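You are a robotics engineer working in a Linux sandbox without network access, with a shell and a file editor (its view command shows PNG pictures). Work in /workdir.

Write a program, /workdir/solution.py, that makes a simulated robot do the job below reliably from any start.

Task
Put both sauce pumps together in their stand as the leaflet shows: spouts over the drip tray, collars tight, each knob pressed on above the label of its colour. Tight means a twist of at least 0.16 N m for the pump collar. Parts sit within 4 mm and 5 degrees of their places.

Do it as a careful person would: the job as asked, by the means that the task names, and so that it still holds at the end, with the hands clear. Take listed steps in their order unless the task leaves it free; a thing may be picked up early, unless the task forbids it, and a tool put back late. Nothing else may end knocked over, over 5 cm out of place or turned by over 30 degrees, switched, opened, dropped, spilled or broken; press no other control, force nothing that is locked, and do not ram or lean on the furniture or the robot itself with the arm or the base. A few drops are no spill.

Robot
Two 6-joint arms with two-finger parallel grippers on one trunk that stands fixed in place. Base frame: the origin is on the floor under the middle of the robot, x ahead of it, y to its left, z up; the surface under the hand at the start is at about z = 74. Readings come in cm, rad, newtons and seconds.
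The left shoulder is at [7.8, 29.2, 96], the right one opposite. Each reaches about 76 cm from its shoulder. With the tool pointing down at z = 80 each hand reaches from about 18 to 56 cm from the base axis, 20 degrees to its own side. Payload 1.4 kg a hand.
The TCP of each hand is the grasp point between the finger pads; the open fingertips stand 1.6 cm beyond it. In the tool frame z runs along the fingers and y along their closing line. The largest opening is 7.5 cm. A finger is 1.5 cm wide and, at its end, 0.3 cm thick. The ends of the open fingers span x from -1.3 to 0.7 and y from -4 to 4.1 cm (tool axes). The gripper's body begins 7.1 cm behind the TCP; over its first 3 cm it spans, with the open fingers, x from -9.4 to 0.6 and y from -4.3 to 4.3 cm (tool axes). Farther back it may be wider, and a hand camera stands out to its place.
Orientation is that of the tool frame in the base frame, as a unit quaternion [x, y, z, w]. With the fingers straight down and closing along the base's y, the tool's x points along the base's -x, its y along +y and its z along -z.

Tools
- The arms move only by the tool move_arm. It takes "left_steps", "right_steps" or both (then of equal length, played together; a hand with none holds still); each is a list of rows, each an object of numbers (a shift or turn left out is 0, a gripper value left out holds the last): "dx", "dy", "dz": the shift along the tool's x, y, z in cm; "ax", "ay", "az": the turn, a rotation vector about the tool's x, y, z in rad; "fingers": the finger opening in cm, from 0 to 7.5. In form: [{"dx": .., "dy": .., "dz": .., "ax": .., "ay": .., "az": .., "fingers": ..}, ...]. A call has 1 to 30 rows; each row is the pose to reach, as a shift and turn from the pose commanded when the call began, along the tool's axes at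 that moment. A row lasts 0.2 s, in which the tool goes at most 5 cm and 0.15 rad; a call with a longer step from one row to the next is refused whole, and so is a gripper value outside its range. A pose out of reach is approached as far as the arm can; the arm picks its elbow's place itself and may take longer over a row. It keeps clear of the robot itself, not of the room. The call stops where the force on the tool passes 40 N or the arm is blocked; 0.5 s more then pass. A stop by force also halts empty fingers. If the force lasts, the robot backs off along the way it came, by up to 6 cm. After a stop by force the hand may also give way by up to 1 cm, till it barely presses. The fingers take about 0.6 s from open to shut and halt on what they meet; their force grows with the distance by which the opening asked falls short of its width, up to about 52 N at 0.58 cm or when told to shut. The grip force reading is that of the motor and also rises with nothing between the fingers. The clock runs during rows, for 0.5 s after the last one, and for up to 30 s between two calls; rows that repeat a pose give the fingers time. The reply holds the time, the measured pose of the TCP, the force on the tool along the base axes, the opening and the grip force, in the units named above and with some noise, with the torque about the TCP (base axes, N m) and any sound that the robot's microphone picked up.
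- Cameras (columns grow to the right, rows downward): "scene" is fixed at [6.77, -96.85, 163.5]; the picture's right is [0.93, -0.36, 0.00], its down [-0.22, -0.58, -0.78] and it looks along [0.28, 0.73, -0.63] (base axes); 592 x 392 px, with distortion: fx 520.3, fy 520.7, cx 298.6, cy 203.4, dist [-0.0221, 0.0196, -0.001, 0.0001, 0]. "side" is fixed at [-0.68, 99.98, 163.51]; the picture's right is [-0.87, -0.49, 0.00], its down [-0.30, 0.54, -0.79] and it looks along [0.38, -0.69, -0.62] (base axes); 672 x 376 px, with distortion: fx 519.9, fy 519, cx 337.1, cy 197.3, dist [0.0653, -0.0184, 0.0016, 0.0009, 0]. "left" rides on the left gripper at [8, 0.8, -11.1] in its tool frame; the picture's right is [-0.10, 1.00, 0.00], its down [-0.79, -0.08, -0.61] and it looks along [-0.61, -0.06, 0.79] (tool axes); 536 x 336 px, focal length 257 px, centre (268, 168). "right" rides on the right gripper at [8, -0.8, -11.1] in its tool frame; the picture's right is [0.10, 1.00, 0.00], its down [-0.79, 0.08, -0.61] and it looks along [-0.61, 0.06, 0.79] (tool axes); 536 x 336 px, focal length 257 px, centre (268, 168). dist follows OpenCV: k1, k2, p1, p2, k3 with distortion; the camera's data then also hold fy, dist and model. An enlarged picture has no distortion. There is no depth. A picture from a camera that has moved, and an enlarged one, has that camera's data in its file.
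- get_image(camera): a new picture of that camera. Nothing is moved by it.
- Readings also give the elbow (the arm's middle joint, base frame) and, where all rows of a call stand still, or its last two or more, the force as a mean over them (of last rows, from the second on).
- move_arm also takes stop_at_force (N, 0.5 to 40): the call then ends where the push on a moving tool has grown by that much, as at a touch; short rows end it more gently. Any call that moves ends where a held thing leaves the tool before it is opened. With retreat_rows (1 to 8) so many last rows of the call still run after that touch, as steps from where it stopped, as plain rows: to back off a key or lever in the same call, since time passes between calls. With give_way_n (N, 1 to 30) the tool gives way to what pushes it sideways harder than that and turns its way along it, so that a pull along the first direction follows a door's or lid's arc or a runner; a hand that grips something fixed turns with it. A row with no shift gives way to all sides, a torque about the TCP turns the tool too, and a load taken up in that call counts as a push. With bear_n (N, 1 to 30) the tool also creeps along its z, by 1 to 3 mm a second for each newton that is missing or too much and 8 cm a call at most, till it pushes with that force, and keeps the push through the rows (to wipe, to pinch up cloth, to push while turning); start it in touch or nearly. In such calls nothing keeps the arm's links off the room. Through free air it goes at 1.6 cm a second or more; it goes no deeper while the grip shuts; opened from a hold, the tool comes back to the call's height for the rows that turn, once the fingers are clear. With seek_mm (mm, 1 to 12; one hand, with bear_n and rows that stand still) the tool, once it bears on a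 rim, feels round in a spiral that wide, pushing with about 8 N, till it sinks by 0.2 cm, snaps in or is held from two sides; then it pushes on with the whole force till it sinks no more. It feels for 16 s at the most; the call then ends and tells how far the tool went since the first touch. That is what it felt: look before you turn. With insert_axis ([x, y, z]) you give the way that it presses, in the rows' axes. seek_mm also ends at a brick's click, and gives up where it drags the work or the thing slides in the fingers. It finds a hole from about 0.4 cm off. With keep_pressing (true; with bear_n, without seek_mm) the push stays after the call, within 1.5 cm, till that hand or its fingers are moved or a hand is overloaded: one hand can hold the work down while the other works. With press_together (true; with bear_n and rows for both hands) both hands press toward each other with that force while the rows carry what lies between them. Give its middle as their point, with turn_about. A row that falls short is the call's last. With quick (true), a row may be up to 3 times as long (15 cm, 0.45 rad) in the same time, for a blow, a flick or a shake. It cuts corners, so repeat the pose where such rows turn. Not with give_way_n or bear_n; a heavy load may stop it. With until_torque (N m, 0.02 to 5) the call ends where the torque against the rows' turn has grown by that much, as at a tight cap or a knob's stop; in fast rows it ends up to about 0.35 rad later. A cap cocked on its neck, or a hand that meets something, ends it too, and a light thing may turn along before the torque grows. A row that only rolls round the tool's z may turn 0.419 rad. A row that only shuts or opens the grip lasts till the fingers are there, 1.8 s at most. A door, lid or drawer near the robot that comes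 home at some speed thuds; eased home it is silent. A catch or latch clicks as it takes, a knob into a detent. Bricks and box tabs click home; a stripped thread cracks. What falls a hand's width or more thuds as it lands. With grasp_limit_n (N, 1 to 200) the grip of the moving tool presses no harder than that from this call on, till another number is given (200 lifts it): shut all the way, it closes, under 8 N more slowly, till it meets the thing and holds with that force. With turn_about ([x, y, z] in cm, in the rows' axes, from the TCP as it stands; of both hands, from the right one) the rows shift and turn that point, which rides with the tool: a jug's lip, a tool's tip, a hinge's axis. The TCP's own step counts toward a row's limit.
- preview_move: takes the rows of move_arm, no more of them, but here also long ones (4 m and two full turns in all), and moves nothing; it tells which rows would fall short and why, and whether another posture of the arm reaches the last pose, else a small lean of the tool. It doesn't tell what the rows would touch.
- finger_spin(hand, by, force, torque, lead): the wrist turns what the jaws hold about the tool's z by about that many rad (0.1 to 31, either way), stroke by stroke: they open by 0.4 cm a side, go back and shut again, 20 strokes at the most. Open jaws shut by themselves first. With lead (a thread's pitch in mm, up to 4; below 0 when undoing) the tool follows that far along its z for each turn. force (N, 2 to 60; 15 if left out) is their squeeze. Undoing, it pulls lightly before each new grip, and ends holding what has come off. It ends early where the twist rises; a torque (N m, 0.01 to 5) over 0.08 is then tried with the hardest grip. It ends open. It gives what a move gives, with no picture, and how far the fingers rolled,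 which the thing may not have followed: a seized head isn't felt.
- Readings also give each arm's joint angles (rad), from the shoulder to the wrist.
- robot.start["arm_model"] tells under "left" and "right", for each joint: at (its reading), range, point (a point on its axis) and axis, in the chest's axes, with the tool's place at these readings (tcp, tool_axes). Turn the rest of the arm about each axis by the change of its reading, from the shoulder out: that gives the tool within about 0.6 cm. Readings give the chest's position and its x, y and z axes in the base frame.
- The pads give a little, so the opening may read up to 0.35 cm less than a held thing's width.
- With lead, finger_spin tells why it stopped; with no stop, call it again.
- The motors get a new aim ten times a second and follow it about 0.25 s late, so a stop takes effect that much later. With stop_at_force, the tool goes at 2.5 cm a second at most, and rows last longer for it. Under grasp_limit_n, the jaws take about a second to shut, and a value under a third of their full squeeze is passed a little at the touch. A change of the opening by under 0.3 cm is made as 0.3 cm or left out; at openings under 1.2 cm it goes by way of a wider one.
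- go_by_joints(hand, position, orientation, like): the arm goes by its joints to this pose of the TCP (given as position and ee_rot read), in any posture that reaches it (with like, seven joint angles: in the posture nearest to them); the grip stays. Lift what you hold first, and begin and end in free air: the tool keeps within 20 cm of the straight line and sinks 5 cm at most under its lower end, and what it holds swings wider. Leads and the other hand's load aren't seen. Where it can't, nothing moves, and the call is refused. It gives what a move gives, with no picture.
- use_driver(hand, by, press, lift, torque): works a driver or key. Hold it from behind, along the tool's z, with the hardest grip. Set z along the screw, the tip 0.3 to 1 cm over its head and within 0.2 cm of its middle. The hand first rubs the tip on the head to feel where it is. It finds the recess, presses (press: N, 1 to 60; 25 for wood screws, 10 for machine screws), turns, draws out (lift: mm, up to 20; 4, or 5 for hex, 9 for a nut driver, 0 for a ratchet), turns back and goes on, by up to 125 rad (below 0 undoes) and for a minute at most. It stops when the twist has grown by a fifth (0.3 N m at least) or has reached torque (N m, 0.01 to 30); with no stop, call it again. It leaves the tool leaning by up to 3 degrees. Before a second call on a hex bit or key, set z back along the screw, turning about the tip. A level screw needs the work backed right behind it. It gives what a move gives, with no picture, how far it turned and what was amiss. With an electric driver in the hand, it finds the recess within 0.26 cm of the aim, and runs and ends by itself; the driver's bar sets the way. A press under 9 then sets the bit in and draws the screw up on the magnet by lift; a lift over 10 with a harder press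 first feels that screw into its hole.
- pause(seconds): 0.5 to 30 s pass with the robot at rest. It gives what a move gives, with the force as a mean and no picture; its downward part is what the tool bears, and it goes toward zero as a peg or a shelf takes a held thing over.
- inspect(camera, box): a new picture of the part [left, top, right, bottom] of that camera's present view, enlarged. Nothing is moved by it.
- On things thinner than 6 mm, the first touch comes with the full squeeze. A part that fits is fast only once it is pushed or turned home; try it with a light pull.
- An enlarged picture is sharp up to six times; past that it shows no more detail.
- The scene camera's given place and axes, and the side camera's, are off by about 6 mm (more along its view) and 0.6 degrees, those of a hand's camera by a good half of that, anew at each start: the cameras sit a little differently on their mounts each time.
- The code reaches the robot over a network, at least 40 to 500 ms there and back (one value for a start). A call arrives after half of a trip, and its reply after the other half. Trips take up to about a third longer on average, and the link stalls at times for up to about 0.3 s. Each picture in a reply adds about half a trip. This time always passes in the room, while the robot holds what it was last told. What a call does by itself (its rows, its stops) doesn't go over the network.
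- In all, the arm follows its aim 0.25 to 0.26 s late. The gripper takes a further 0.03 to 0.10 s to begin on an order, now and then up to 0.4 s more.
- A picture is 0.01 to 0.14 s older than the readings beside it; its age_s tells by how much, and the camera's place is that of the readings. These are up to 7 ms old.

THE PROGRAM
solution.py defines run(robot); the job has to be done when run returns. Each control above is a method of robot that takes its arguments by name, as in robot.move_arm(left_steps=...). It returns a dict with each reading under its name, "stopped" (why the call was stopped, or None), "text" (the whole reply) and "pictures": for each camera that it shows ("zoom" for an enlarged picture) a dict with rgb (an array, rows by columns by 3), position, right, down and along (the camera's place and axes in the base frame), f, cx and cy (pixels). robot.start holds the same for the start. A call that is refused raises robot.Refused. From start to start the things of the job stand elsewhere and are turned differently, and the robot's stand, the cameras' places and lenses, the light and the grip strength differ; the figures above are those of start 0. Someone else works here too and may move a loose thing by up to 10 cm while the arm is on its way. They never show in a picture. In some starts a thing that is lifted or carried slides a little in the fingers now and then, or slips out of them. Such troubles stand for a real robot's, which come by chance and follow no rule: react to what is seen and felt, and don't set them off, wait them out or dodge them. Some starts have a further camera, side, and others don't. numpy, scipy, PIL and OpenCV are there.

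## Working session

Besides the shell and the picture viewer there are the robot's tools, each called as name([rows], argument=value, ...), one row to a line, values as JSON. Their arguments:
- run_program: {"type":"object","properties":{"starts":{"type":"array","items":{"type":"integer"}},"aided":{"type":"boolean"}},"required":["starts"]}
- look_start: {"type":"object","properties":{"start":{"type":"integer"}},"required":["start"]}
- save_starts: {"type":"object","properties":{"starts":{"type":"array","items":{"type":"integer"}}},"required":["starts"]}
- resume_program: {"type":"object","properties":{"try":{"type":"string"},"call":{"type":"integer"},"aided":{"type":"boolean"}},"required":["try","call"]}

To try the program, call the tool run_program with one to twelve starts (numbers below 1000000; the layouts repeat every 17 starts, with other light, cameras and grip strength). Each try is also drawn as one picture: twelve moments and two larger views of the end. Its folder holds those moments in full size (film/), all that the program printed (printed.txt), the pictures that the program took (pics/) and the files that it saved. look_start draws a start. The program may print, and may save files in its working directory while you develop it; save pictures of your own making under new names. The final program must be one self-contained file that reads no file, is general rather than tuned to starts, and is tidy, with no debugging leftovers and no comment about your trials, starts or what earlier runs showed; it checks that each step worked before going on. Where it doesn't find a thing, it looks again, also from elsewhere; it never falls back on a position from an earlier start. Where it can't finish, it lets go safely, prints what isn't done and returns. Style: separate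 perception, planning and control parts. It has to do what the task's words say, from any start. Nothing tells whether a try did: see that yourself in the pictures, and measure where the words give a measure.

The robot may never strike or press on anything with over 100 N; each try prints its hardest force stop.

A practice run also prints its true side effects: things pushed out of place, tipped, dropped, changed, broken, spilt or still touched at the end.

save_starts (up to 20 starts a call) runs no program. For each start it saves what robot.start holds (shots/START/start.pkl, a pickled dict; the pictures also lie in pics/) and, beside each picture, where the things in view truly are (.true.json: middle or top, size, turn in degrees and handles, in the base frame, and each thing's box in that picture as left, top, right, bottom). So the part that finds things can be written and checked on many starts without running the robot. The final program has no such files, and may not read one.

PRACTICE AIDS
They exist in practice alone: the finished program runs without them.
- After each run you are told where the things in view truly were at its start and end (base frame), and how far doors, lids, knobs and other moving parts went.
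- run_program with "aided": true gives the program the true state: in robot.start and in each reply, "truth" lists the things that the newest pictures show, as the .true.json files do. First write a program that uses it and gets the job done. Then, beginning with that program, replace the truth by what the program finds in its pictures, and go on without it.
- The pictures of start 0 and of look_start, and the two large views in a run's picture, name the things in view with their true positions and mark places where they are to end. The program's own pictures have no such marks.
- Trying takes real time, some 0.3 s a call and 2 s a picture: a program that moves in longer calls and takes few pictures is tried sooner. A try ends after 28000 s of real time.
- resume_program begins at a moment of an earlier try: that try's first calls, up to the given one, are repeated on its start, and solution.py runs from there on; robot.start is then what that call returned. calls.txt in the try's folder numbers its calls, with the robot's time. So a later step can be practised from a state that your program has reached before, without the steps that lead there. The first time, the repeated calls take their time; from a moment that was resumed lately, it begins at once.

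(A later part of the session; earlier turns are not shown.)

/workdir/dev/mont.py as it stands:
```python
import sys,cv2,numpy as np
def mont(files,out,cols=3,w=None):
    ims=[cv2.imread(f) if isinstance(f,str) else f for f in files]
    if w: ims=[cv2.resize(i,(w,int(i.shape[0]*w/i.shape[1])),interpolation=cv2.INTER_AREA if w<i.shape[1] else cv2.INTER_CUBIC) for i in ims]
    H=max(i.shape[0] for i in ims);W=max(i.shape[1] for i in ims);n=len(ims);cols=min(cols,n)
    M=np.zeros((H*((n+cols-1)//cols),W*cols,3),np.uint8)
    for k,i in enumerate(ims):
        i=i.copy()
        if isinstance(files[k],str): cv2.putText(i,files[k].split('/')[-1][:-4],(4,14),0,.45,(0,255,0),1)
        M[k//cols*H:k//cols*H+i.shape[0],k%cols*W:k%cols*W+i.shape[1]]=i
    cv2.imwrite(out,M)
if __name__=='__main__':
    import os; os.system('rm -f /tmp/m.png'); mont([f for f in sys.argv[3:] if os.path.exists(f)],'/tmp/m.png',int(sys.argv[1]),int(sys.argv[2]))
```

View /workdir/runs/027_start39/film.png

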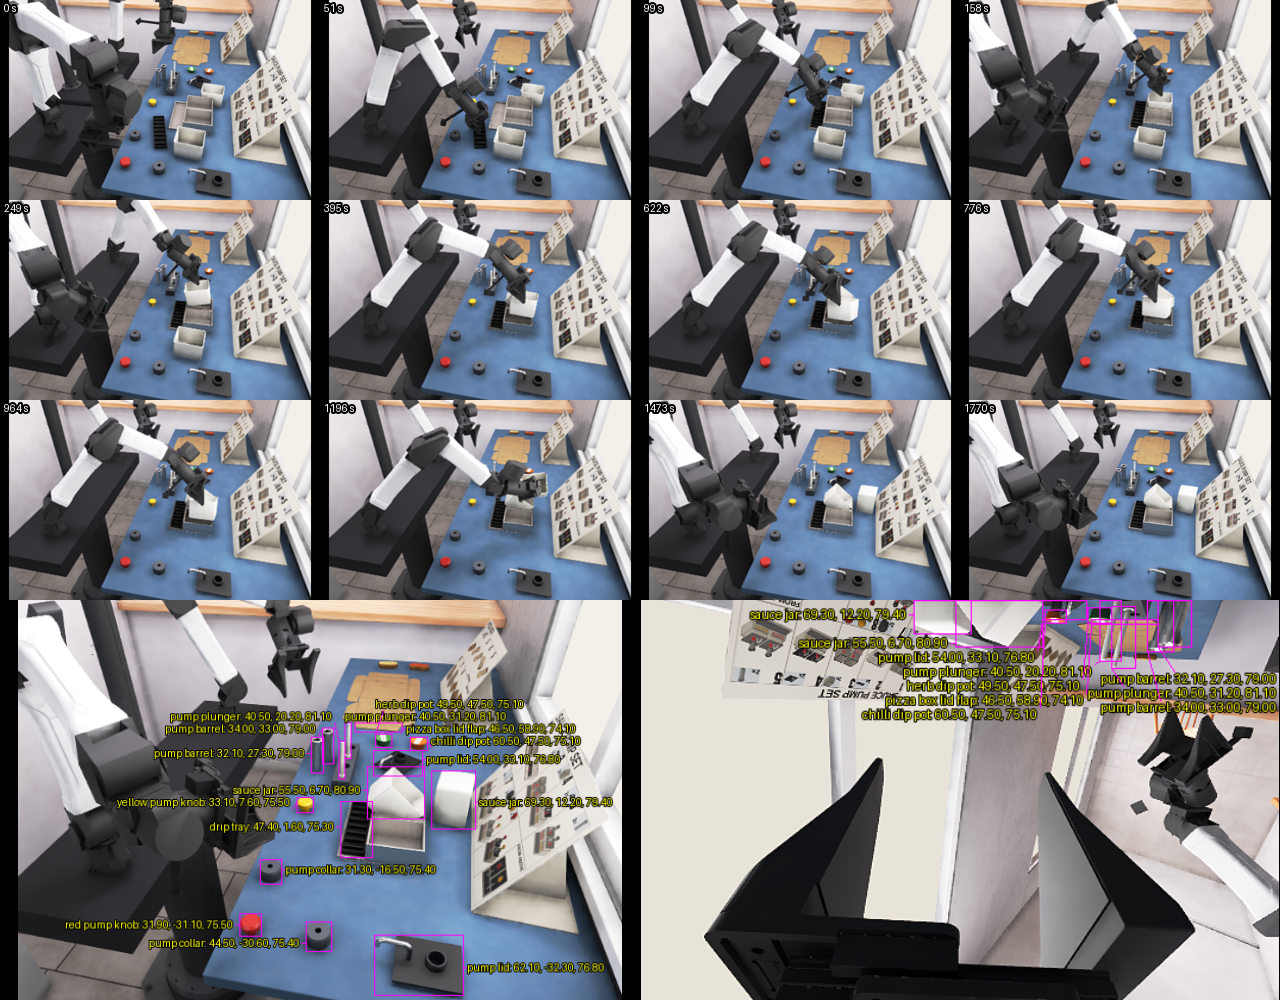

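```bash
cd /workdir/runs/027_start39; sed -n '/^\[69\] MOVE/,/^\[152\]/p' log.txt | cut -c1-150; ls v00[7-9]* v01[0-5]* | tr '\n' ' '
```

```text
[69] MOVE jar [62. 17. 74.] 175 tilt 0 cost 2.4 left p 42 h -5 0 to [56.  7. 74.] -180 t50
[72]      v left x2.1 s0.67 u2.1  stan91 jar66
[76]      v left x1.6 s0.54 u0.9  jar54
[77]    closed 0.23 [1.0]
[79]      v left x1.6 s0.51 u1.7  jar51
[79]    in hand [-0.02  0.02 -0.1 ] [-0.9   0.94  0.58]
[81]      v left x1.6 s0.50 u1.4  jar50
[81]    in hand [-0.08  0.    0.02] [-1.2   1.25  0.68]
[82]      v left x1.6 s0.62 u1.3  jar54 stan86
[84]      v left x1.6 s0.45 u0.1  jar45
[84]      v left x1.6 s0.63 u1.6  jar63
[84]    in hand [-0.83 -0.05 -0.63] [-1.74  3.89  2.2 ]
[85]      v left x1.5 s0.67 u2.1  jar63 stan77
[86]      v scene x4.8 s0.59 u1.8  jar26 stan95
[87]      v right x4.8 s0.57 u1.1  jar23 stan84
[93]    lined up [7.9, 1.6, 2.3, 2.7, 0.9, 0.8, 1.5] [ 0.11 -0.1   5.55] [0.65 0.42 0.77]
[94]    down [ 0.07 -0.02  4.7 ] 0.8
[95]    down [-0.01  0.04  2.59] 2.0
[96]    down [-0.19  0.12  1.35] 2.0
[97]    down [-0.23  0.16  1.26] 1.5508426970074083
[98]    bear [-0.18 -0.02  1.19]
[100]      v left x1.5 s0.73 u1.4  jar73
[100]    in hand [-0.64 -0.07 -0.53] [-1.9   5.01  2.31]
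[101]      v left x1.6 s0.63 u3.2  jar46 stan77
[102]      v scene x6.0 s0.62 u1.3  jar26 stan97
[103]      v right x6.0 s0.60 u0.6  jar22 stan86
[105]    lined up [5.4, 1.8, 0.7] [0.06 0.04 1.78] [0.56 0.41 0.71]
[106]    down [-0.16  0.    0.94] 1.9809366529964592
[107]    bear [-0.04  0.02  0.88]
[109]      v left x1.6 s0.42 u1.4  jar42
[109]      v left x1.6 s0.72 u2.5  jar72
[109]    in hand [-1.07 -0.03  2.25] [-1.11 11.12  1.34]
[110]      v left x1.6 s0.77 u1.9  jar65 stan82
[111]      v scene x6.0 s0.49 u0.6  jar7 stan90
[112]      v right x6.0 s0.59 u0.7  jar13 stan87
[118]    lined up [17.5, 18.2, 17.9, 17.7, 17.0, 17.0, 16.8] [-1.56  0.49  2.89] [0.82 0.8  1.07]
[119]    down [-1.62  0.57  2.71] 2.0
[120]    bear [-1.32  0.37  3.12]
[122]      v left x1.8 s0.53 u1.8  jar53
[122]    in hand [-1.05 -0.05  2.45] [-0.83 10.55  2.12]
[123]      v left x1.6 s0.56 u3.4  jar58 stan51
[124]      v scene x5.7 s0.40 u0.6  jar5 stan80
[125]      v right x5.5 s0.58 u2.0  jar14 stan89
[131]    lined up [13.8, 14.1, 13.7, 13.8, 13.5, 13.3, 13.0] [-1.14  0.33  4.76] [0.53 0.45 0.7 ]
[132]    down [-1.11  0.29  4.84] 0.8
[133]    bear [-0.58  0.29  4.73]
[135]      v left x1.8 s0.63 u4.0  jar63
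[135]    in hand [-0.26 -0.05  2.84] [-0.93 14.38  2.16]
[136]      v left x1.7 s0.67 u3.1  jar67 stan68
[137]      v scene x5.4 s0.46 u0.6  jar11 stan83
[138]      v right x5.5 s0.52 u1.2  jar8 stan85
[144]    lined up [3.9, 24.6, 23.6, 22.7, 21.5, 15.8, 14.6] [1.51 0.3  4.35] [0.69 0.68 0.99]
[145]    down [-0.56  0.42  3.8 ] 2.0
[146]    bear [0.07 0.14 3.54]
[147]    down [-1.04  0.42  3.53] 2.0
[148]    bear [-0.04  0.14  3.28]
[150]      v left x1.9 s0.10 u1.2 REJ jar10
[150]      v left x1.9 s0.33 u1.1  jar33
[150] TROUBLE the jar is not where it was
[155]      v scene x1.2 s0.77 u1.4  stan72 rack79 jar73 tray74 lid79 lid72 knob84 knob85 coll86 coll86 barr79 plun81 plun86 barr77
[156]      v scene x2.1 s0.76 u1.4  stan71 rack76 jar73 tray79 lid70 knob92 coll90 barr70 plun81 plun74 barr73
[158]      v left x1.0 s0.77 u2.1  stan70 rack89 jar75 tray84 lid68 lid80 knob89 barr58 plun96 plun90 barr58
[160]      v left x1.0 s0.79 u3.1  stan72 rack75 jar67 tray83 lid94 lid87 coll89 coll88 plun99
[162]      v left x1.0 s0.82 u2.5  stan74 lid88
[165]      v right x1.0 s0.75 u2.3  stan69 jar80 tray78 lid73 knob81 coll78 coll81
[167]      v right x1.0 s0.75 u4.6  stan71 rack73 jar83 tray73 lid73 lid78 knob80 plun85
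[169]      v right x1.0 s0.83 u2.8  stan90 jar91 lid78
[172]      v left x1.0 s0.74 u2.4  stan73 rack90 jar66 tray73 lid75 knob72 coll85 coll84 plun93
[174]      v left x1.0 s0.75 u3.7  stan63 jar75 tray81 lid71 knob92 coll79 coll93
[176]      v left x1.0 s0.77 u2.3  stan62 rack95 jar75 tray81 lid68 lid84 knob92 knob86 coll75 coll80 barr66 plun69 plun97 barr70
[178]      v left x1.0 s0.81 u2.0  stan69 rack81 lid82 plun99
[180]      v left x1.0 s0.74 u3.1  stan69 rack92 jar49 tray79 lid98 lid54 knob83 coll86 coll89 barr63 plun83 plun91 barr52
[183]      v right x1.0 s0.71 u2.3  stan62 rack84 jar79 tray72 lid74 knob75 plun74 barr39
[185]      v right x1.0 s0.68 u2.5  stan63 rack72 jar98 tray72 lid47 knob86 barr64 plun89 plun79 barr46
[187]      v right x1.0 s0.75 u1.7  stan74 rack85 jar76 tray65 lid73 knob78 knob77 coll82 coll83 barr82 plun80 plun68 barr56
[189]      v right x1.0 s0.80 u0.9  stan93 jar80 lid80
[191]      v right x1.0 s0.82 u1.6  stan91 rack84 jar79 tray83 lid74 lid75 knob73 knob85 coll74 coll81 plun90 plun89
[192] MOVE jar [ 54. -19.  74.] 176 tilt 0 cost 2.9 right p 50 h -4 0 to [56.  7. 74.] 180 t157
[194]      v right x2.0 s0.77 u0.9  stan67 jar79
[197]      v right x1.6 s0.79 u2.0  jar79
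[199]    closed 0.23 [1.4, 0.7]
[201]      v right x1.6 s0.81 u2.4  jar81
[201]    in hand [0.06 0.02 0.12] [ 1.14  0.72 -1.21]
[203]      v right x1.6 s0.84 u2.2  jar84
[203]    in hand [0.08 0.02 0.08] [ 0.43  0.91 -1.44]
[204]      v right x1.6 s0.83 u1.7  jar87 stan55
[207]      v right x1.6 s0.79 u3.3  jar79
[207]    in hand [0.08 0.02 0.06] [-0.68  1.18 -1.15]
[208]      v right x1.6 s0.73 u1.0  jar82 stan32
[209]      v scene x6.0 s0.46 u2.5  jar32 stan67
[210]      v left x3.5 s0.55 u1.0  jar22 stan78
[222]    lined up [89.2, 92.1, 91.9, 91.0, 91.3, 91.7, 91.9] [-1.69  9.03  6.17] [0.64 0.65 1.01]
[224]    down [-1.86  9.    6.19] 0.8
[227]    bear [-1.94  8.82  5.91]
[229]    down [-2.34  8.81  6.06] 0.8
[232]    bear [-2.39  8.68  5.83]
[235]      v right x1.6 s0.63 u1.1  jar63
[235]    in hand [-0.01  0.03 -0.07] [-0.83  1.74 -1.16]
[236]      v right x1.5 s0.58 u1.1  jar61 stan38
[237]      v scene x6.0 s0.38 u0.7  jar18 stan67
[238]      v left x3.5 s0.60 u1.0  jar30 stan82
[240] STOP stopped in row 14 (right hand): the arm was blocked; the commanded pose is now the measured one
[241] STOP stopped in row 30 (right hand): the arm was blocked; the commanded pose is now the measured one
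[243] STOP stopped in row 20 (right hand): the arm was blocked; the commanded pose is now the measured one
[244] STOP stopped in row 30 (right hand): the arm was blocked; the commanded pose is now the measured one
[246] STOP stopped in row 25 (right hand): the arm was blocked; the commanded pose is now the measured one
[247] STOP stopped in row 30 (right hand): the arm was blocked; the commanded pose is now the measured one
[247]    lined up [90.2, 106.0, 110.1, 108.2, 114.2, 113.2, 119.0] [-2.53 11.62  6.74] [0.66 0.64 0.98]
[248] STOP stopped in row 30 (right hand): the arm was blocked; the commanded pose is now the measured one
[248]    down [-2.58 12.11  6.68] 0.8
[250] STOP stopped in row 30 (right hand): the arm was blocked; the commanded pose is now the measured one
[250]    bear [-2.03 11.99  6.71]
[251] STOP stopped in row 30 (right hand): the arm was blocked; the commanded pose is now the measured one
[252]      v right x1.5 s0.50 u3.6  jar50
[252]    in hand [-0.09  0.01  0.06] [-0.19  2.08 -1.82]
[253]      v right x1.5 s0.57 u0.7  jar57
[254]      v scene x6.0 s0.63 u2.6  jar53 stan76
[255]      v left x3.3 s0.65 u1.4  jar44 stan78
[256] STOP stopped in row 30 (right hand): the arm was blocked; the commanded pose is now the measured one
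[258] STOP stopped in row 30 (right hand): the arm was blocked; the commanded pose is now the measured one
[259] STOP stopped in row 30 (right hand): the arm was blocked; the commanded pose is now the measured one
[260] STOP stopped in row 30 (right hand): the arm was blocked; the commanded pose is now the measured one
[261] STOP stopped in row 30 (right hand): the arm was blocked; the commanded pose is now the measured one
[262] STOP stopped in row 30 (right hand): the arm was blocked; the commanded pose is now the measured one
[262]    lined up [124.7, 129.3, 113.2, 118.7, 122.9, 123.2, 125.3] [ 0.01 12.57  6.85] [0.64 0.6  0.94]
[264] STOP stopped in row 30 (right hand): the arm was blocked; the commanded pose is now the measured one
[264]    down [ 0.34 11.62  6.4 ] 0.8
[266] STOP stopped in row 30 (right hand): the arm was blocked; the commanded pose is now the measured one
[266]    bear [ 0.54 12.14  6.29]
[267] STOP stopped in row 30 (right hand): the arm was blocked; the commanded pose is now the measured one
[268]      v right x1.5 s0.94 u2.6  jar94
[268]    in hand [0.05 0.01 0.15] [ 0.83  0.42 -1.82]
[269]      v right x1.6 s0.91 u1.6  jar93 stan58
[270]      v scene x6.0 s0.63 u2.3  jar60 stan68
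[271]      v left x3.4 s0.67 u1.2  jar60 stan72
[273] STOP stopped in row 30 (right hand): the arm was blocked; the commanded pose is now the measured one
[274] STOP stopped in row 30 (right hand): the arm was blocked; the commanded pose is now the measured one
[276] STOP stopped in row 30 (right hand): the arm was blocked; the commanded pose is now the measured one
[278] STOP stopped in row 30 (right hand): the arm was blocked; the commanded pose is now the measured one
[279] STOP stopped in row 30 (right hand): the arm was blocked; the commanded pose is now the measured one
[280] STOP stopped in row 30 (right hand): the arm was blocked; the commanded pose is now the measured one
[280]    lined up [126.2, 110.4, 119.8, 108.8, 109.8, 117.2, 120.5] [ 1.02 11.89  6.43] [0.6  0.6  0.95]
[281] STOP stopped in row 30 (right hand): the arm was blocked; the commanded pose is now the measured one
[281]    down [ 1.   11.89  6.41] 0.8
[283] STOP stopped in row 30 (right hand): the arm was blocked; the commanded pose is now the measured one
[283]    bear [ 1.25 11.87  6.77]
[285] STOP stopped in row 30 (right hand): the arm was blocked; the commanded pose is now the measured one
[286]      v right x1.6 s0.79 u2.7  jar79
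[286]    in hand [0.38 0.02 0.5 ] [ 1.12  2.49 -1.49]
[287]      v right x1.7 s0.81 u1.6  jar82 stan49
[288]      v scene x6.0 s0.41 u1.1  jar18 stan76
[289]      v left x3.5 s0.55 u0.4  jar26 stan75
[290] STOP stopped in row 30 (right hand): the arm was blocked; the commanded pose is now the measured one
[291] STOP stopped in row 30 (right hand): the arm was blocked; the commanded pose is now the measured one
[292] STOP stopped in row 30 (right hand): the arm was blocked; the commanded pose is now the measured one
[293] STOP stopped in row 30 (right hand): the arm was blocked; the commanded pose is now the measured one
[295] STOP stopped in row 30 (right hand): the arm was blocked; the commanded pose is now the measured one
[296] STOP stopped in row 30 (right hand): the arm was blocked; the commanded pose is now the measured one
[296]    lined up [110.6, 118.2, 119.5, 119.9, 120.4, 107.8, 114.3] [ 1.77 11.45  6.75] [0.61 0.6  0.94]
[298] STOP stopped in row 30 (right hand): the arm was blocked; the commanded pose is now the measured one
[298]    down [ 1.8  10.86  6.81] 0.8
[301] STOP stopped in row 30 (right hand): the arm was blocked; the commanded pose is now the measured one
[301]    bear [ 1.34 10.72  6.38]
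[304] STOP stopped in row 26 (right hand): the force on the tool passed its limit at 40 N (the readings are from after the stop); the commanded pose i
[304]    down [ 0.56 11.06  5.84] 0.8
[306] STOP stopped in row 30 (right hand): the arm was blocked; the commanded pose is now the measured one
[306]    down [-0.11 10.89  5.79] 0.8
[307] STOP stopped in row 30 (right hand): the arm was blocked; the commanded pose is now the measured one
[307]    bear [-0.43 11.63  5.65]
[308] STOP stopped in row 30 (right hand): the arm was blocked; the commanded pose is now the measured one
[309]      v right x1.7 s0.74 u1.0  jar74
[309]    in hand [0.23 0.02 0.41] [ 1.3   2.04 -1.39]
[310]      v right x1.7 s0.77 u1.2  jar79 stan39
[311]      v scene x6.0 s0.44 u1.1  jar20 stan83
[312]      v left x3.6 s0.59 u1.4  jar34 stan76
[314] STOP stopped in row 30 (right hand): the arm was blocked; the commanded pose is now the measured one
[316] STOP stopped in row 30 (right hand): the arm was blocked; the commanded pose is now the measured one
[317] STOP stopped in row 30 (right hand): the arm was blocked; the commanded pose is now the measured one
[318] STOP stopped in row 30 (right hand): the arm was blocked; the commanded pose is now the measured one
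[320] STOP stopped in row 30 (right hand): the arm was blocked; the commanded pose is now the measured one
[322] STOP stopped in row 30 (right hand): the arm was blocked; the commanded pose is now the measured one
[322]    lined up [116.2, 109.2, 109.5, 114.8, 116.2, 110.7, 114.6] [-2.53 11.18  6.13] [0.65 0.63 0.99]
[324] STOP stopped in row 30 (right hand): the arm was blocked; the commanded pose is now the measured one
[324]    down [-3.11 11.18  6.45] 0.8
[327] STOP stopped in row 30 (right hand): the arm was blocked; the commanded pose is now the measured one
[327]    bear [-3.46 11.33  6.4 ]
[329] STOP stopped in row 30 (right hand): the arm was blocked; the commanded pose is now the measured one
[330]      v right x1.7 s0.73 u3.4  jar73
[330]    in hand [0.18 0.02 0.14] [ 1.44 -4.43 -1.45]
[331]      v right x1.6 s0.68 u0.6  jar71 stan8
[332]      v scene x6.0 s0.63 u2.6  jar55 stan73
[333]      v left x3.3 s0.61 u0.9  jar36 stan78
[334] STOP stopped in row 30 (right hand): the arm was blocked; the commanded pose is now the measured one
[335] STOP stopped in row 30 (right hand): the arm was blocked; the commanded pose is now the measured one
[337] STOP stopped in row 30 (right hand): the arm was blocked; the commanded pose is now the measured one
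[349]    lined up [124.1, 132.6, 132.0, 123.6, 219.0, 210.0, 200.7] [  6.17 -18.97  15.04] [0.81 1.07 1.05]
[353]    down [  5.98 -17.75  21.43] 0.8
[353] TROUBLE a pose is out of reach
[356]      v right x1.6 s0.86 u0.7  jar86
[356]    in hand [0.22 0.01 0.2 ] [ 1.28 -5.13 -1.35]
[357]      v right x1.0 s0.90 u0.2  jar90
[362]      v right x1.6 s0.74 u1.7  jar74
[362]    in hand [0.19 0.01 0.19] [ 1.03 -5.24 -0.91]
[367]    down [  1.67 -17.49  17.75] 0.8
[372]    bear [  2.73 -15.23  19.69]
[375] HEARD thud
[378]      v scene x1.8 s0.19 u0.8 REJ jar19
[379]      v left x2.3 s0.18 u0.6 REJ jar18
[379]    released [ 14.32 -40.35   0.23] [-6.58  1.87 24.11] 0
[381]      v scene x1.2 s0.78 u1.0  stan75 rack83 tray72 lid82 lid69 knob85 knob84 coll87 coll88 barr84 plun74 plun90 barr79
[381]      v scene x1.2 s0.49 u0.1  jar49
[381]    no    jar [69.7 15.5 74. ] tilt 0 0.71 0.49 0.00
[382]      v scene x2.1 s0.79 u1.2  stan78 rack78 tray78 lid70 knob90 coll91 barr75 plun87 plun82 barr78
[384]      v left x1.0 s0.77 u1.2  stan72 rack93 tray83 lid63 lid79 knob89 barr58 plun96 plun91 barr63
[386]      v left x1.0 s0.78 u2.3  stan70 rack82 tray79 lid73 lid86 knob62 coll88 coll95 plun91
[388]      v left x1.0 s0.75 u3.3  stan78 lid73
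[391]      v right x1.0 s0.26 u1.7 REJ stan28 tray36 lid17 lid26 coll5
[391]      v right x1.0 s0.55 u1.2  jar55
[392]      v right x5.7 s0.22 u1.2 REJ jar22
[392]    no    jar [68.7 12.3 74. ] tilt 0 0.65 0.55 0.00
[394]      v right x1.0 s0.24 u0.9 REJ stan15 rack12 lid37 barr33 plun43 plun18
[396]      v right x1.0 s0.00 u0.0 REJ 
[399]      v left x1.0 s0.76 u1.7  stan77 rack91 tray75 lid70 knob68 coll80 coll82 plun99
[401]      v left x1.0 s0.73 u2.6  stan65 tray76 lid66 knob91 coll77 coll93
[403]      v left x1.0 s0.78 u2.0  stan61 rack92 tray80 lid73 lid84 knob94 knob84 coll82 coll76 barr63 plun87 plun96 barr74
[405]      v left x1.0 s0.85 u1.5  stan93 rack89 lid84
[407]      v left x1.0 s0.77 u2.0  stan65 rack94 tray84 lid88 lid67 knob86 coll85 coll95 barr60 plun94 barr54
[410]      v right x1.0 s0.24 u1.8 REJ stan18 rack18 tray23 lid30 barr28 plun32 plun30 barr30
[412]      v right x1.0 s0.21 u1.4 REJ rack70 lid18 barr12 plun40 plun16
[414]      v right x1.0 s0.33 u0.8  stan25 rack21 tray39 lid35 knob18 barr27 plun62 plun53 barr42
[414]      v right x1.0 s0.77 u1.0  jar77
[415]      v right x6.0 s0.30 u0.8 REJ jar30
[415]    no    jar [70.1 15.1 74. ] tilt 0 0.64 0.77 0.00
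[417]      v right x1.0 s0.18 u0.6 REJ lid18
[419]      v right x1.0 s0.23 u1.7 REJ stan24 rack29 tray31 lid18 lid25 knob16 coll10 coll7 barr5 plun17 plun33 barr30
[420] TROUBLE a jar was not found
[422]      v scene x1.2 s0.78 u0.8  stan74 rack80 tray73 lid81 lid70 knob85 knob86 coll87 coll88 barr83 plun77 plun90 barr77
[422]      v scene x1.2 s0.50 u0.3  jar50
[423]      v scene x6.0 s0.17 u1.0 REJ jar17
[423]    no    jar [69.8 15.5 74. ] tilt 0 0.69 0.50 0.00
[424]      v scene x2.1 s0.78 u0.9  stan77 rack75 tray78 lid71 knob90 coll90 barr71 plun90 plun82 barr80
[426]      v left x1.0 s0.77 u2.6  stan72 rack91 tray81 lid86 lid78 knob89 barr57 plun94 plun92 barr60
[428]      v left x1.0 s0.78 u3.9  stan68 rack81 tray80 lid74 lid87 knob61 coll90 coll87 plun94
[430]      v left x1.0 s0.78 u2.3  stan76 lid80
[433]      v right x1.0 s0.27 u1.4 REJ stan28 tray37 lid17 lid27 coll8
[435]      v right x1.0 s0.24 u0.8 REJ stan16 rack22 lid35 barr32 plun36 plun24
[437]      v right x1.0 s0.00 u0.0 REJ 
[440]      v left x1.0 s0.75 u1.6  stan73 rack91 tray76 lid67 knob72 coll78 coll83 plun98
[442]      v left x1.0 s0.73 u2.5  stan63 tray76 lid70 knob93 coll78 coll92
[444]      v left x1.0 s0.78 u1.9  stan65 rack93 tray77 lid63 lid83 knob92 knob88 coll76 coll75 barr72 plun89 plun98 barr68
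[446]      v left x1.0 s0.83 u1.4  stan91 rack85 lid81
[448]      v left x1.0 s0.76 u2.2  stan65 rack93 tray79 lid87 lid75 knob84 coll86 coll89 barr64 plun94 barr54
[451]      v right x1.0 s0.23 u1.5 REJ stan15 rack20 tray20 lid29 barr24 plun34 plun35 barr36
[453]      v right x1.0 s0.26 u1.6 REJ rack27 lid20 barr21 plun42 plun44 barr18
[455]      v right x1.0 s0.33 u0.7  stan25 rack22 tray41 lid34 knob21 barr23 plun70 plun45 barr41
[457]      v right x1.0 s0.18 u0.4 REJ lid18
[459]      v right x1.0 s0.23 u1.3 REJ stan28 rack26 tray33 lid14 lid21 knob15 coll5 coll5 barr6 plun35 plun30 barr29
[460] TROUBLE a jar was not found
[462]      v scene x1.2 s0.78 u0.8  stan74 rack80 tray76 lid81 lid71 knob82 knob83 coll88 coll86 barr80 plun76 plun88 barr75
[462]      v scene x1.2 s0.47 u0.4  jar47
[462]    no    jar [69.8 16.1 74. ] tilt 0 0.68 0.47 0.00
[463]      v scene x2.1 s0.78 u0.8  stan77 rack78 tray78 lid67 knob91 coll90 barr71 plun92 plun88 barr76
[465]      v left x1.0 s0.77 u1.9  stan72 rack90 tray83 lid73 lid80 knob88 barr57 plun89 plun92 barr59
[467]      v left x1.0 s0.77 u1.7  stan70 rack83 tray78 lid68 lid86 knob60 coll88 coll95 plun94
[469]      v left x1.0 s0.79 u2.2  stan74 lid83
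[472]      v right x1.0 s0.26 u1.6 REJ stan28 tray35 lid16 lid27 coll4
[474]      v right x1.0 s0.23 u0.7 REJ stan15 rack15 lid36 barr20 plun31 plun19
[476]      v right x1.0 s0.00 u0.0 REJ 
[479]      v left x1.0 s0.76 u1.5  stan76 rack91 tray75 lid69 knob72 coll87 coll84 plun99
[481]      v left x1.0 s0.73 u2.2  stan63 tray79 lid68 knob90 coll78 coll93
[483]      v left x1.0 s0.78 u1.4  stan63 rack93 tray74 lid72 lid82 knob96 knob85 coll80 coll77 barr78 plun94 plun93 barr69
[485]      v left x1.0 s0.84 u1.7  stan93 rack86 lid83
[487]      v left x1.0 s0.77 u1.7  stan69 rack91 tray78 lid84 lid78 knob81 coll84 coll90 barr63 plun93 barr58
[490]      v right x1.0 s0.24 u1.4 REJ stan15 rack21 tray21 lid34 barr21 plun37 plun33 barr36
[492]      v right x1.0 s0.23 u0.7 REJ rack10 lid24 barr16 plun43 plun25 barr21
[494]      v right x1.0 s0.33 u0.7  stan25 rack22 tray42 lid34 knob17 barr24 plun67 plun45 barr47
[496]      v right x1.0 s0.19 u0.7 REJ lid19
[498]      v right x1.0 s0.23 u1.2 REJ stan24 rack26 tray33 lid16 lid24 knob10 coll8 coll5 barr6 plun18 plun36 barr42
[499] TROUBLE a jar was not found
[501]      v scene x1.2 s0.78 u0.9  stan73 rack83 tray76 lid81 lid68 knob84 knob80 coll88 coll85 barr75 plun81 plun91 barr80
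[501]      v scene x1.2 s0.49 u0.5  jar49
[501]    no    jar [69.9 15.9 74. ] tilt 0 0.68 0.49 0.00
[502]      v scene x2.1 s0.78 u0.7  stan77 rack78 tray78 lid66 knob90 coll91 barr72 plun89 plun89 barr75
[504]      v left x1.0 s0.78 u1.8  stan74 rack91 tray82 lid69 lid81 knob87 barr60 plun97 plun95 barr59
[506]      v left x1.0 s0.77 u2.8  stan68 rack81 tray77 lid69 lid86 knob58 coll87 coll93 plun99
[508]      v left x1.0 s0.81 u2.9  stan76 lid84
[511]      v right x1.0 s0.26 u1.3 REJ stan26 tray33 lid18 lid29 coll6
[513]      v right x1.0 s0.22 u0.9 REJ stan13 rack15 lid35 barr36 plun33 plun18
[515]      v right x1.0 s0.00 u0.0 REJ 
[518]      v left x1.0 s0.75 u1.1  stan74 rack92 tray74 lid70 knob71 coll83 coll81 plun99
[520]      v left x1.0 s0.73 u1.7  stan64 tray79 lid66 knob88 coll73 coll93
[522]      v left x1.0 s0.78 u1.7  stan62 rack93 tray74 lid73 lid83 knob96 knob84 coll81 coll81 barr69 plun89 plun98 barr72
[524]      v left x1.0 s0.84 u1.5  stan93 rack91 lid81 plun99
[526]      v left x1.0 s0.78 u1.9  stan67 rack93 tray82 lid85 lid78 knob85 coll85 coll92 barr65 plun91 barr59
[529]      v right x1.0 s0.22 u1.7 REJ stan17 rack21 tray20 lid31 barr17 plun33 plun22 barr26
[531]      v right x1.0 s0.24 u1.1 REJ rack50 lid16 barr20 plun42 plun21 barr32
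[533]      v right x1.0 s0.32 u1.2  stan25 rack19 tray39 lid35 knob13 barr21 plun64 plun53 barr41
[533]      v right x1.0 s0.73 u0.3  jar73
[534]      v right x6.0 s0.18 u1.1 REJ jar18
[534]    no    jar [69.9 15.1 74. ] tilt 0 0.66 0.73 0.00
[536]      v right x1.0 s0.19 u0.8 REJ lid19
[538]      v right x1.0 s0.23 u1.6 REJ stan23 rack18 tray34 lid17 lid23 knob10 coll9 coll4 barr14 plun39 plun27 barr45
[539] TROUBLE a jar was not found
[541]      v scene x1.2 s0.78 u0.8  stan74 rack83 tray75 lid80 lid68 knob84 knob79 coll89 coll85 barr77 plun81 plun91 barr81
[541]      v scene x1.2 s0.48 u0.2  jar48
[541]    no    jar [69.8 15.5 74. ] tilt 0 0.69 0.48 0.00
[542]      v scene x2.1 s0.78 u0.6  stan77 rack79 tray77 lid67 knob90 coll91 barr73 plun90 plun88 barr73
[544]      v left x1.0 s0.78 u2.1  stan70 rack92 tray82 lid63 lid79 knob91 barr56 plun96 plun94 barr68
[546]      v left x1.0 s0.78 u2.1  stan68 rack77 tray82 lid73 lid86 knob75 coll90 coll98 plun96
[548]      v left x1.0 s0.80 u2.4  stan76 lid82
[551]      v right x1.0 s0.27 u1.0 REJ stan30 tray35 lid18 lid26 coll4
[553]      v right x1.0 s0.23 u1.0 REJ stan14 rack16 lid34 barr32 plun41 plun21
[555]      v right x1.0 s0.00 u0.0 REJ 
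[558]      v left x1.0 s0.75 u1.2  stan74 rack92 tray76 lid71 knob69 coll79 coll86 plun99
[560]      v left x1.0 s0.74 u1.8  stan64 tray79 lid71 knob91 coll78 coll93
[562]      v left x1.0 s0.79 u1.3  stan64 rack93 tray75 lid73 lid84 knob90 knob84 coll75 coll77 barr70 plun95 plun98 barr71
[564]      v left x1.0 s0.84 u1.5  stan95 rack92 lid81 plun99
[566]      v left x1.0 s0.77 u3.7  stan70 rack93 tray79 lid81 lid75 knob85 coll87 coll93 barr61 plun94 barr52
[569]      v right x1.0 s0.26 u1.8 REJ stan18 rack26 tray23 lid35 barr23 plun33 plun32 barr32
[571]      v right x1.0 s0.19 u1.5 REJ lid16 barr8 plun41 plun16
[573]      v right x1.0 s0.34 u0.8  stan28 rack21 tray42 lid37 knob19 barr23 plun71 plun52 barr45
[573]      v right x1.0 s0.76 u0.5  jar76
[574]      v right x6.0 s0.26 u1.3 REJ jar26
[574]    no    jar [70.3 15.5 74. ] tilt 0 0.65 0.76 0.00
[576]      v right x1.0 s0.18 u0.4 REJ lid18
[578]      v right x1.0 s0.23 u1.1 REJ stan21 rack18 tray34 lid17 lid22 knob15 coll7 coll7 barr5 plun37 plun30 barr46
[579] TROUBLE a jar was not found
[581]      v scene x1.2 s0.78 u0.7  stan74 rack80 tray74 lid80 lid71 knob84 knob83 coll89 coll86 barr79 plun83 plun86 barr79
[581]      v scene x1.2 s0.48 u0.5  jar48
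[581]    no    jar [69.8 15.9 74. ] tilt 0 0.68 0.48 0.00
[582]      v scene x2.1 s0.79 u0.6  stan77 rack79 tray79 lid68 knob90 coll92 barr72 plun95 plun88 barr74
[584]      v left x1.0 s0.77 u1.7  stan72 rack91 tray85 lid71 lid77 knob91 barr56 plun95 plun90 barr56
[586]      v left x1.0 s0.77 u2.3  stan69 rack81 tray78 lid72 lid86 knob61 coll91 coll98 plun85
[588]      v left x1.0 s0.81 u2.3  stan76 lid85
[591]      v right x1.0 s0.25 u1.0 REJ stan29 tray32 lid14 lid27 coll6
[593]      v right x1.0 s0.26 u0.5 REJ stan18 rack12 lid41 barr31 plun37 plun20
[595]      v right x1.0 s0.00 u0.0 REJ 
[598]      v left x1.0 s0.75 u1.5  stan73 rack94 tray76 lid73 knob66 coll81 coll81 plun98
[600]      v left x1.0 s0.74 u1.9  stan64 tray78 lid70 knob91 coll80 coll91
[602]      v left x1.0 s0.79 u2.4  stan64 rack92 tray75 lid77 lid84 knob93 knob89 coll80 coll74 barr72 plun92 plun94 barr70
[604]      v left x1.0 s0.85 u1.8  stan95 rack89 lid83
[606]      v left x1.0 s0.75 u1.4  stan64 rack91 tray81 lid89 lid74 knob86 coll88 coll91 barr61 plun83 barr53
[609]      v right x1.0 s0.24 u1.4 REJ stan15 rack23 tray19 lid31 barr19 plun31 plun40 barr39
[611]      v right x1.0 s0.21 u1.0 REJ rack33 lid17 barr11 plun48 plun21
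[613]      v right x1.0 s0.36 u1.0  stan29 rack27 tray45 lid35 knob15 barr34 plun68 plun53 barr48
[615]      v right x1.0 s0.18 u0.4 REJ lid18
[617]      v right x1.0 s0.23 u1.4 REJ stan24 rack19 tray32 lid17 lid24 knob11 coll10 coll7 barr11 plun28 plun35 barr46
[618] TROUBLE a jar was not found
[618] Traceback (most recent call last):
  File "/workdir/dev/dbg.py", line 66, in main
    (then(job) if then else job.steps() if state else job.do()); print('DONE',R[0].n,round(time.time()-T0),round(time.process_time()))
                                                      ~~~~~~^^
  File "/workdir/src/k_job.py", line 31, in do
    self.steps()
    ~~~~~~~~~~^^
  File "/workdir/src/k_job.py", line 41, in steps
    self.persist(self.fit, kind, side)
    ~~~~~~~~~~~~^^^^^^^^^^^^^^^^^^^^^^
  File "/workdir/src/k_job.py", line 62, in persist
    raise Trouble(reason)
i_control.Trouble: a jar was not found

v0072_5left.jpg v0076_6left.jpg v0079_7left.jpg v0081_8left.jpg v0082_9left.jpg v0084_0left.jpg v0084_1left.jpg v0085_2left.jpg v0086_3scene.jpg v0087_4right.jpg v0100_5left.jpg v0101_6left.jpg v0102_7scene.jpg v0103_8right.jpg v0109_0left.jpg v0109_9left.jpg v0110_1left.jpg v0111_2scene.jpg v0112_3right.jpg v0122_4left.jpg v0123_5left.jpg v0124_6scene.jpg v0125_7right.jpg v0135_8left.jpg v0136_9left.jpg v0137_0scene.jpg v0138_1right.jpg v0150_2left.jpg v0150_3left.jpg v0155_4scene.jpg v0156_5scene.jpg v0158_6left.jpg 
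```

```bash
cd /workdir/runs/027_start39; python3 ../../dev/mont.py 3 530 v0072_5left.jpg v0076_6left.jpg v0079_7left.jpg v0081_8left.jpg v0084_1left.jpg v0086_3scene.jpg v0087_4right.jpg v0100_5left.jpg v0102_7scene.jpg
```

```text
(no output)
```

View /tmp/m.png

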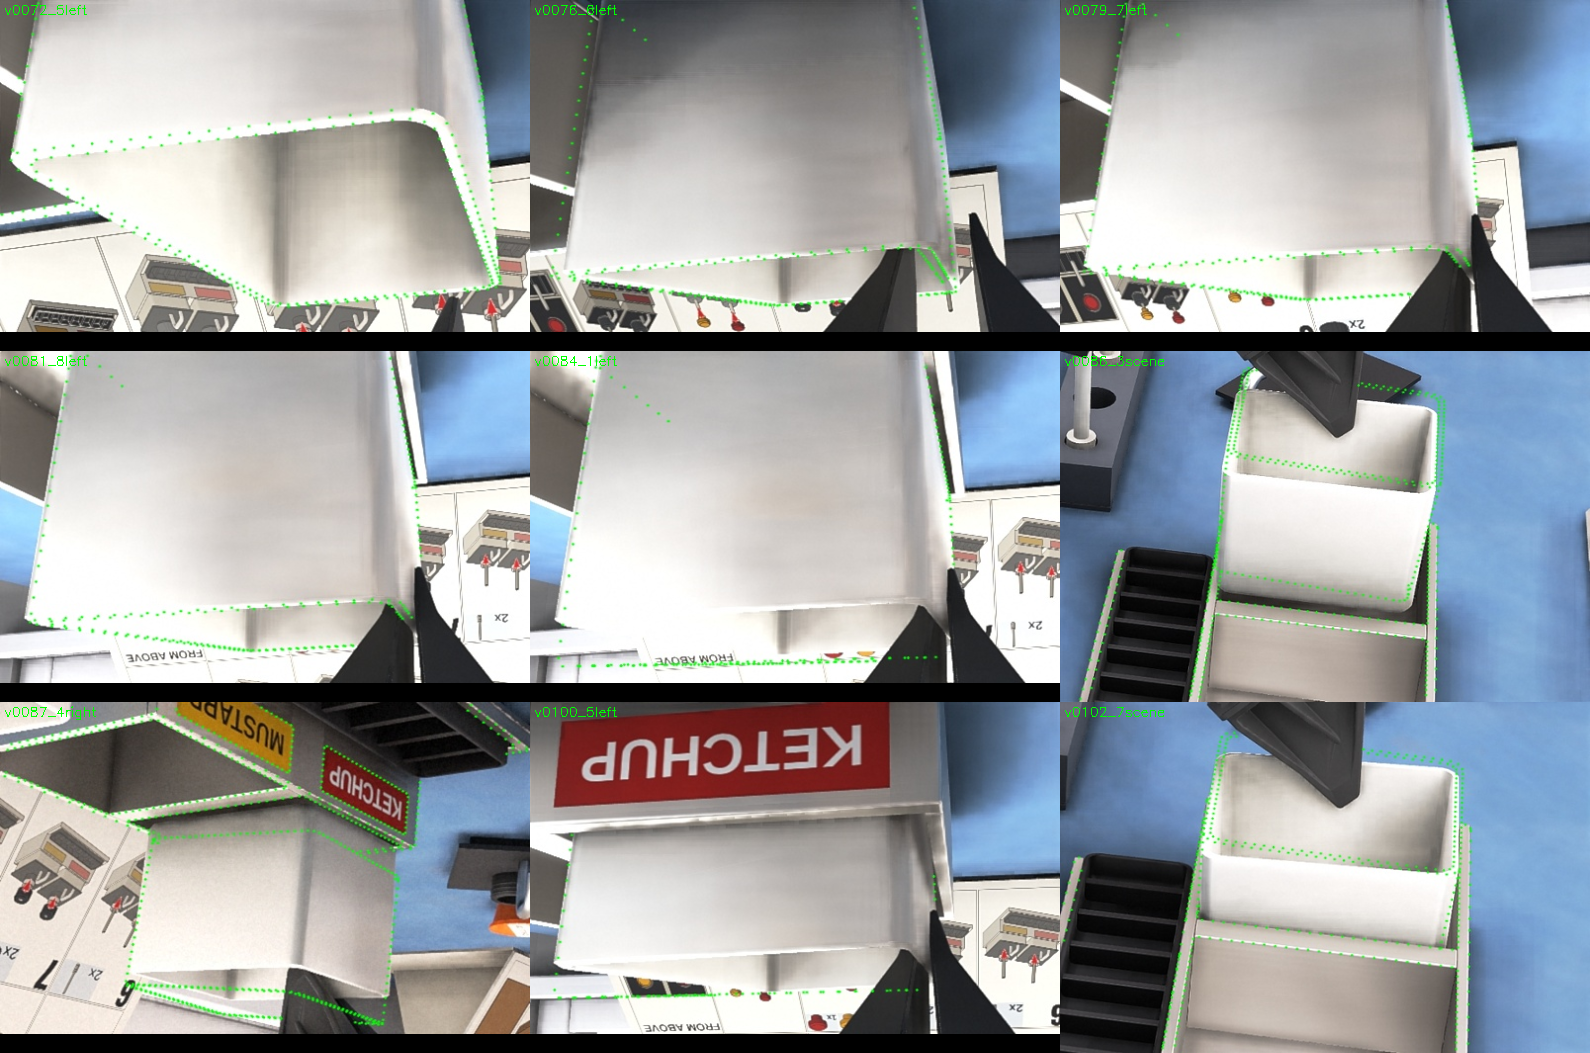

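```bash
cd /workdir/runs/027_start37; awk -F'[][]' '$2>=735 && $2<=775' log.txt | cut -c1-110; python3 ../../dev/mont.py 3 530 $(ls v0743* v0744* v0745* v0769* v0770* v0771*)
```

```text
[739]      v right x1.4 s0.77 u1.5  coll73 lid77 stan99
[739]    stroke [2.2, 1.2] twist 0.28 height 1.71 [-0.06 -0.14  0.  ]
[740]      v right x1.4 s0.78 u0.5  coll77 lid75 stan99
[741]      v scene x6.0 s0.76 u0.6  coll63 lid72 jar98 stan85
[742]      v left x6.0 s0.81 u1.6  coll65 lid83 jar87 stan92
[743]      v right x1.4 s0.78 u0.4  coll75 lid78 stan99
[744]      v scene x6.0 s0.78 u0.7  coll64 lid73 jar99 stan85
[745]      v left x6.0 s0.81 u0.8  coll66 lid84 jar69 stan95
[745]    astray 0.15 -4.9
[752]      v right x1.3 s0.56 u1.9  coll68 lid31 jar66 stan73
[753]      v scene x6.0 s0.59 u0.7  lid31 jar59 stan84
[754]      v left x6.0 s0.58 u2.7  coll68 lid44 jar43 stan90
[754]    astray 0.11 -5.0
[760]      v right x1.3 s0.51 u1.6  coll70 lid24 jar37 stan66
[761]      v scene x6.0 s0.55 u0.8  lid24 jar24 stan86
[762]      v left x6.0 s0.48 u2.9  coll65 lid29 jar33 stan91
[762]    astray 0.05 -5.2
[769]      v right x1.3 s0.50 u2.9  coll69 lid27 jar46 stan61
[770]      v scene x6.0 s0.52 u0.5  lid21 jar23 stan84
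[771]      v left x6.0 s0.50 u2.3  coll70 lid29 jar36 stan92
[771]    astray 0.12 -4.6
```

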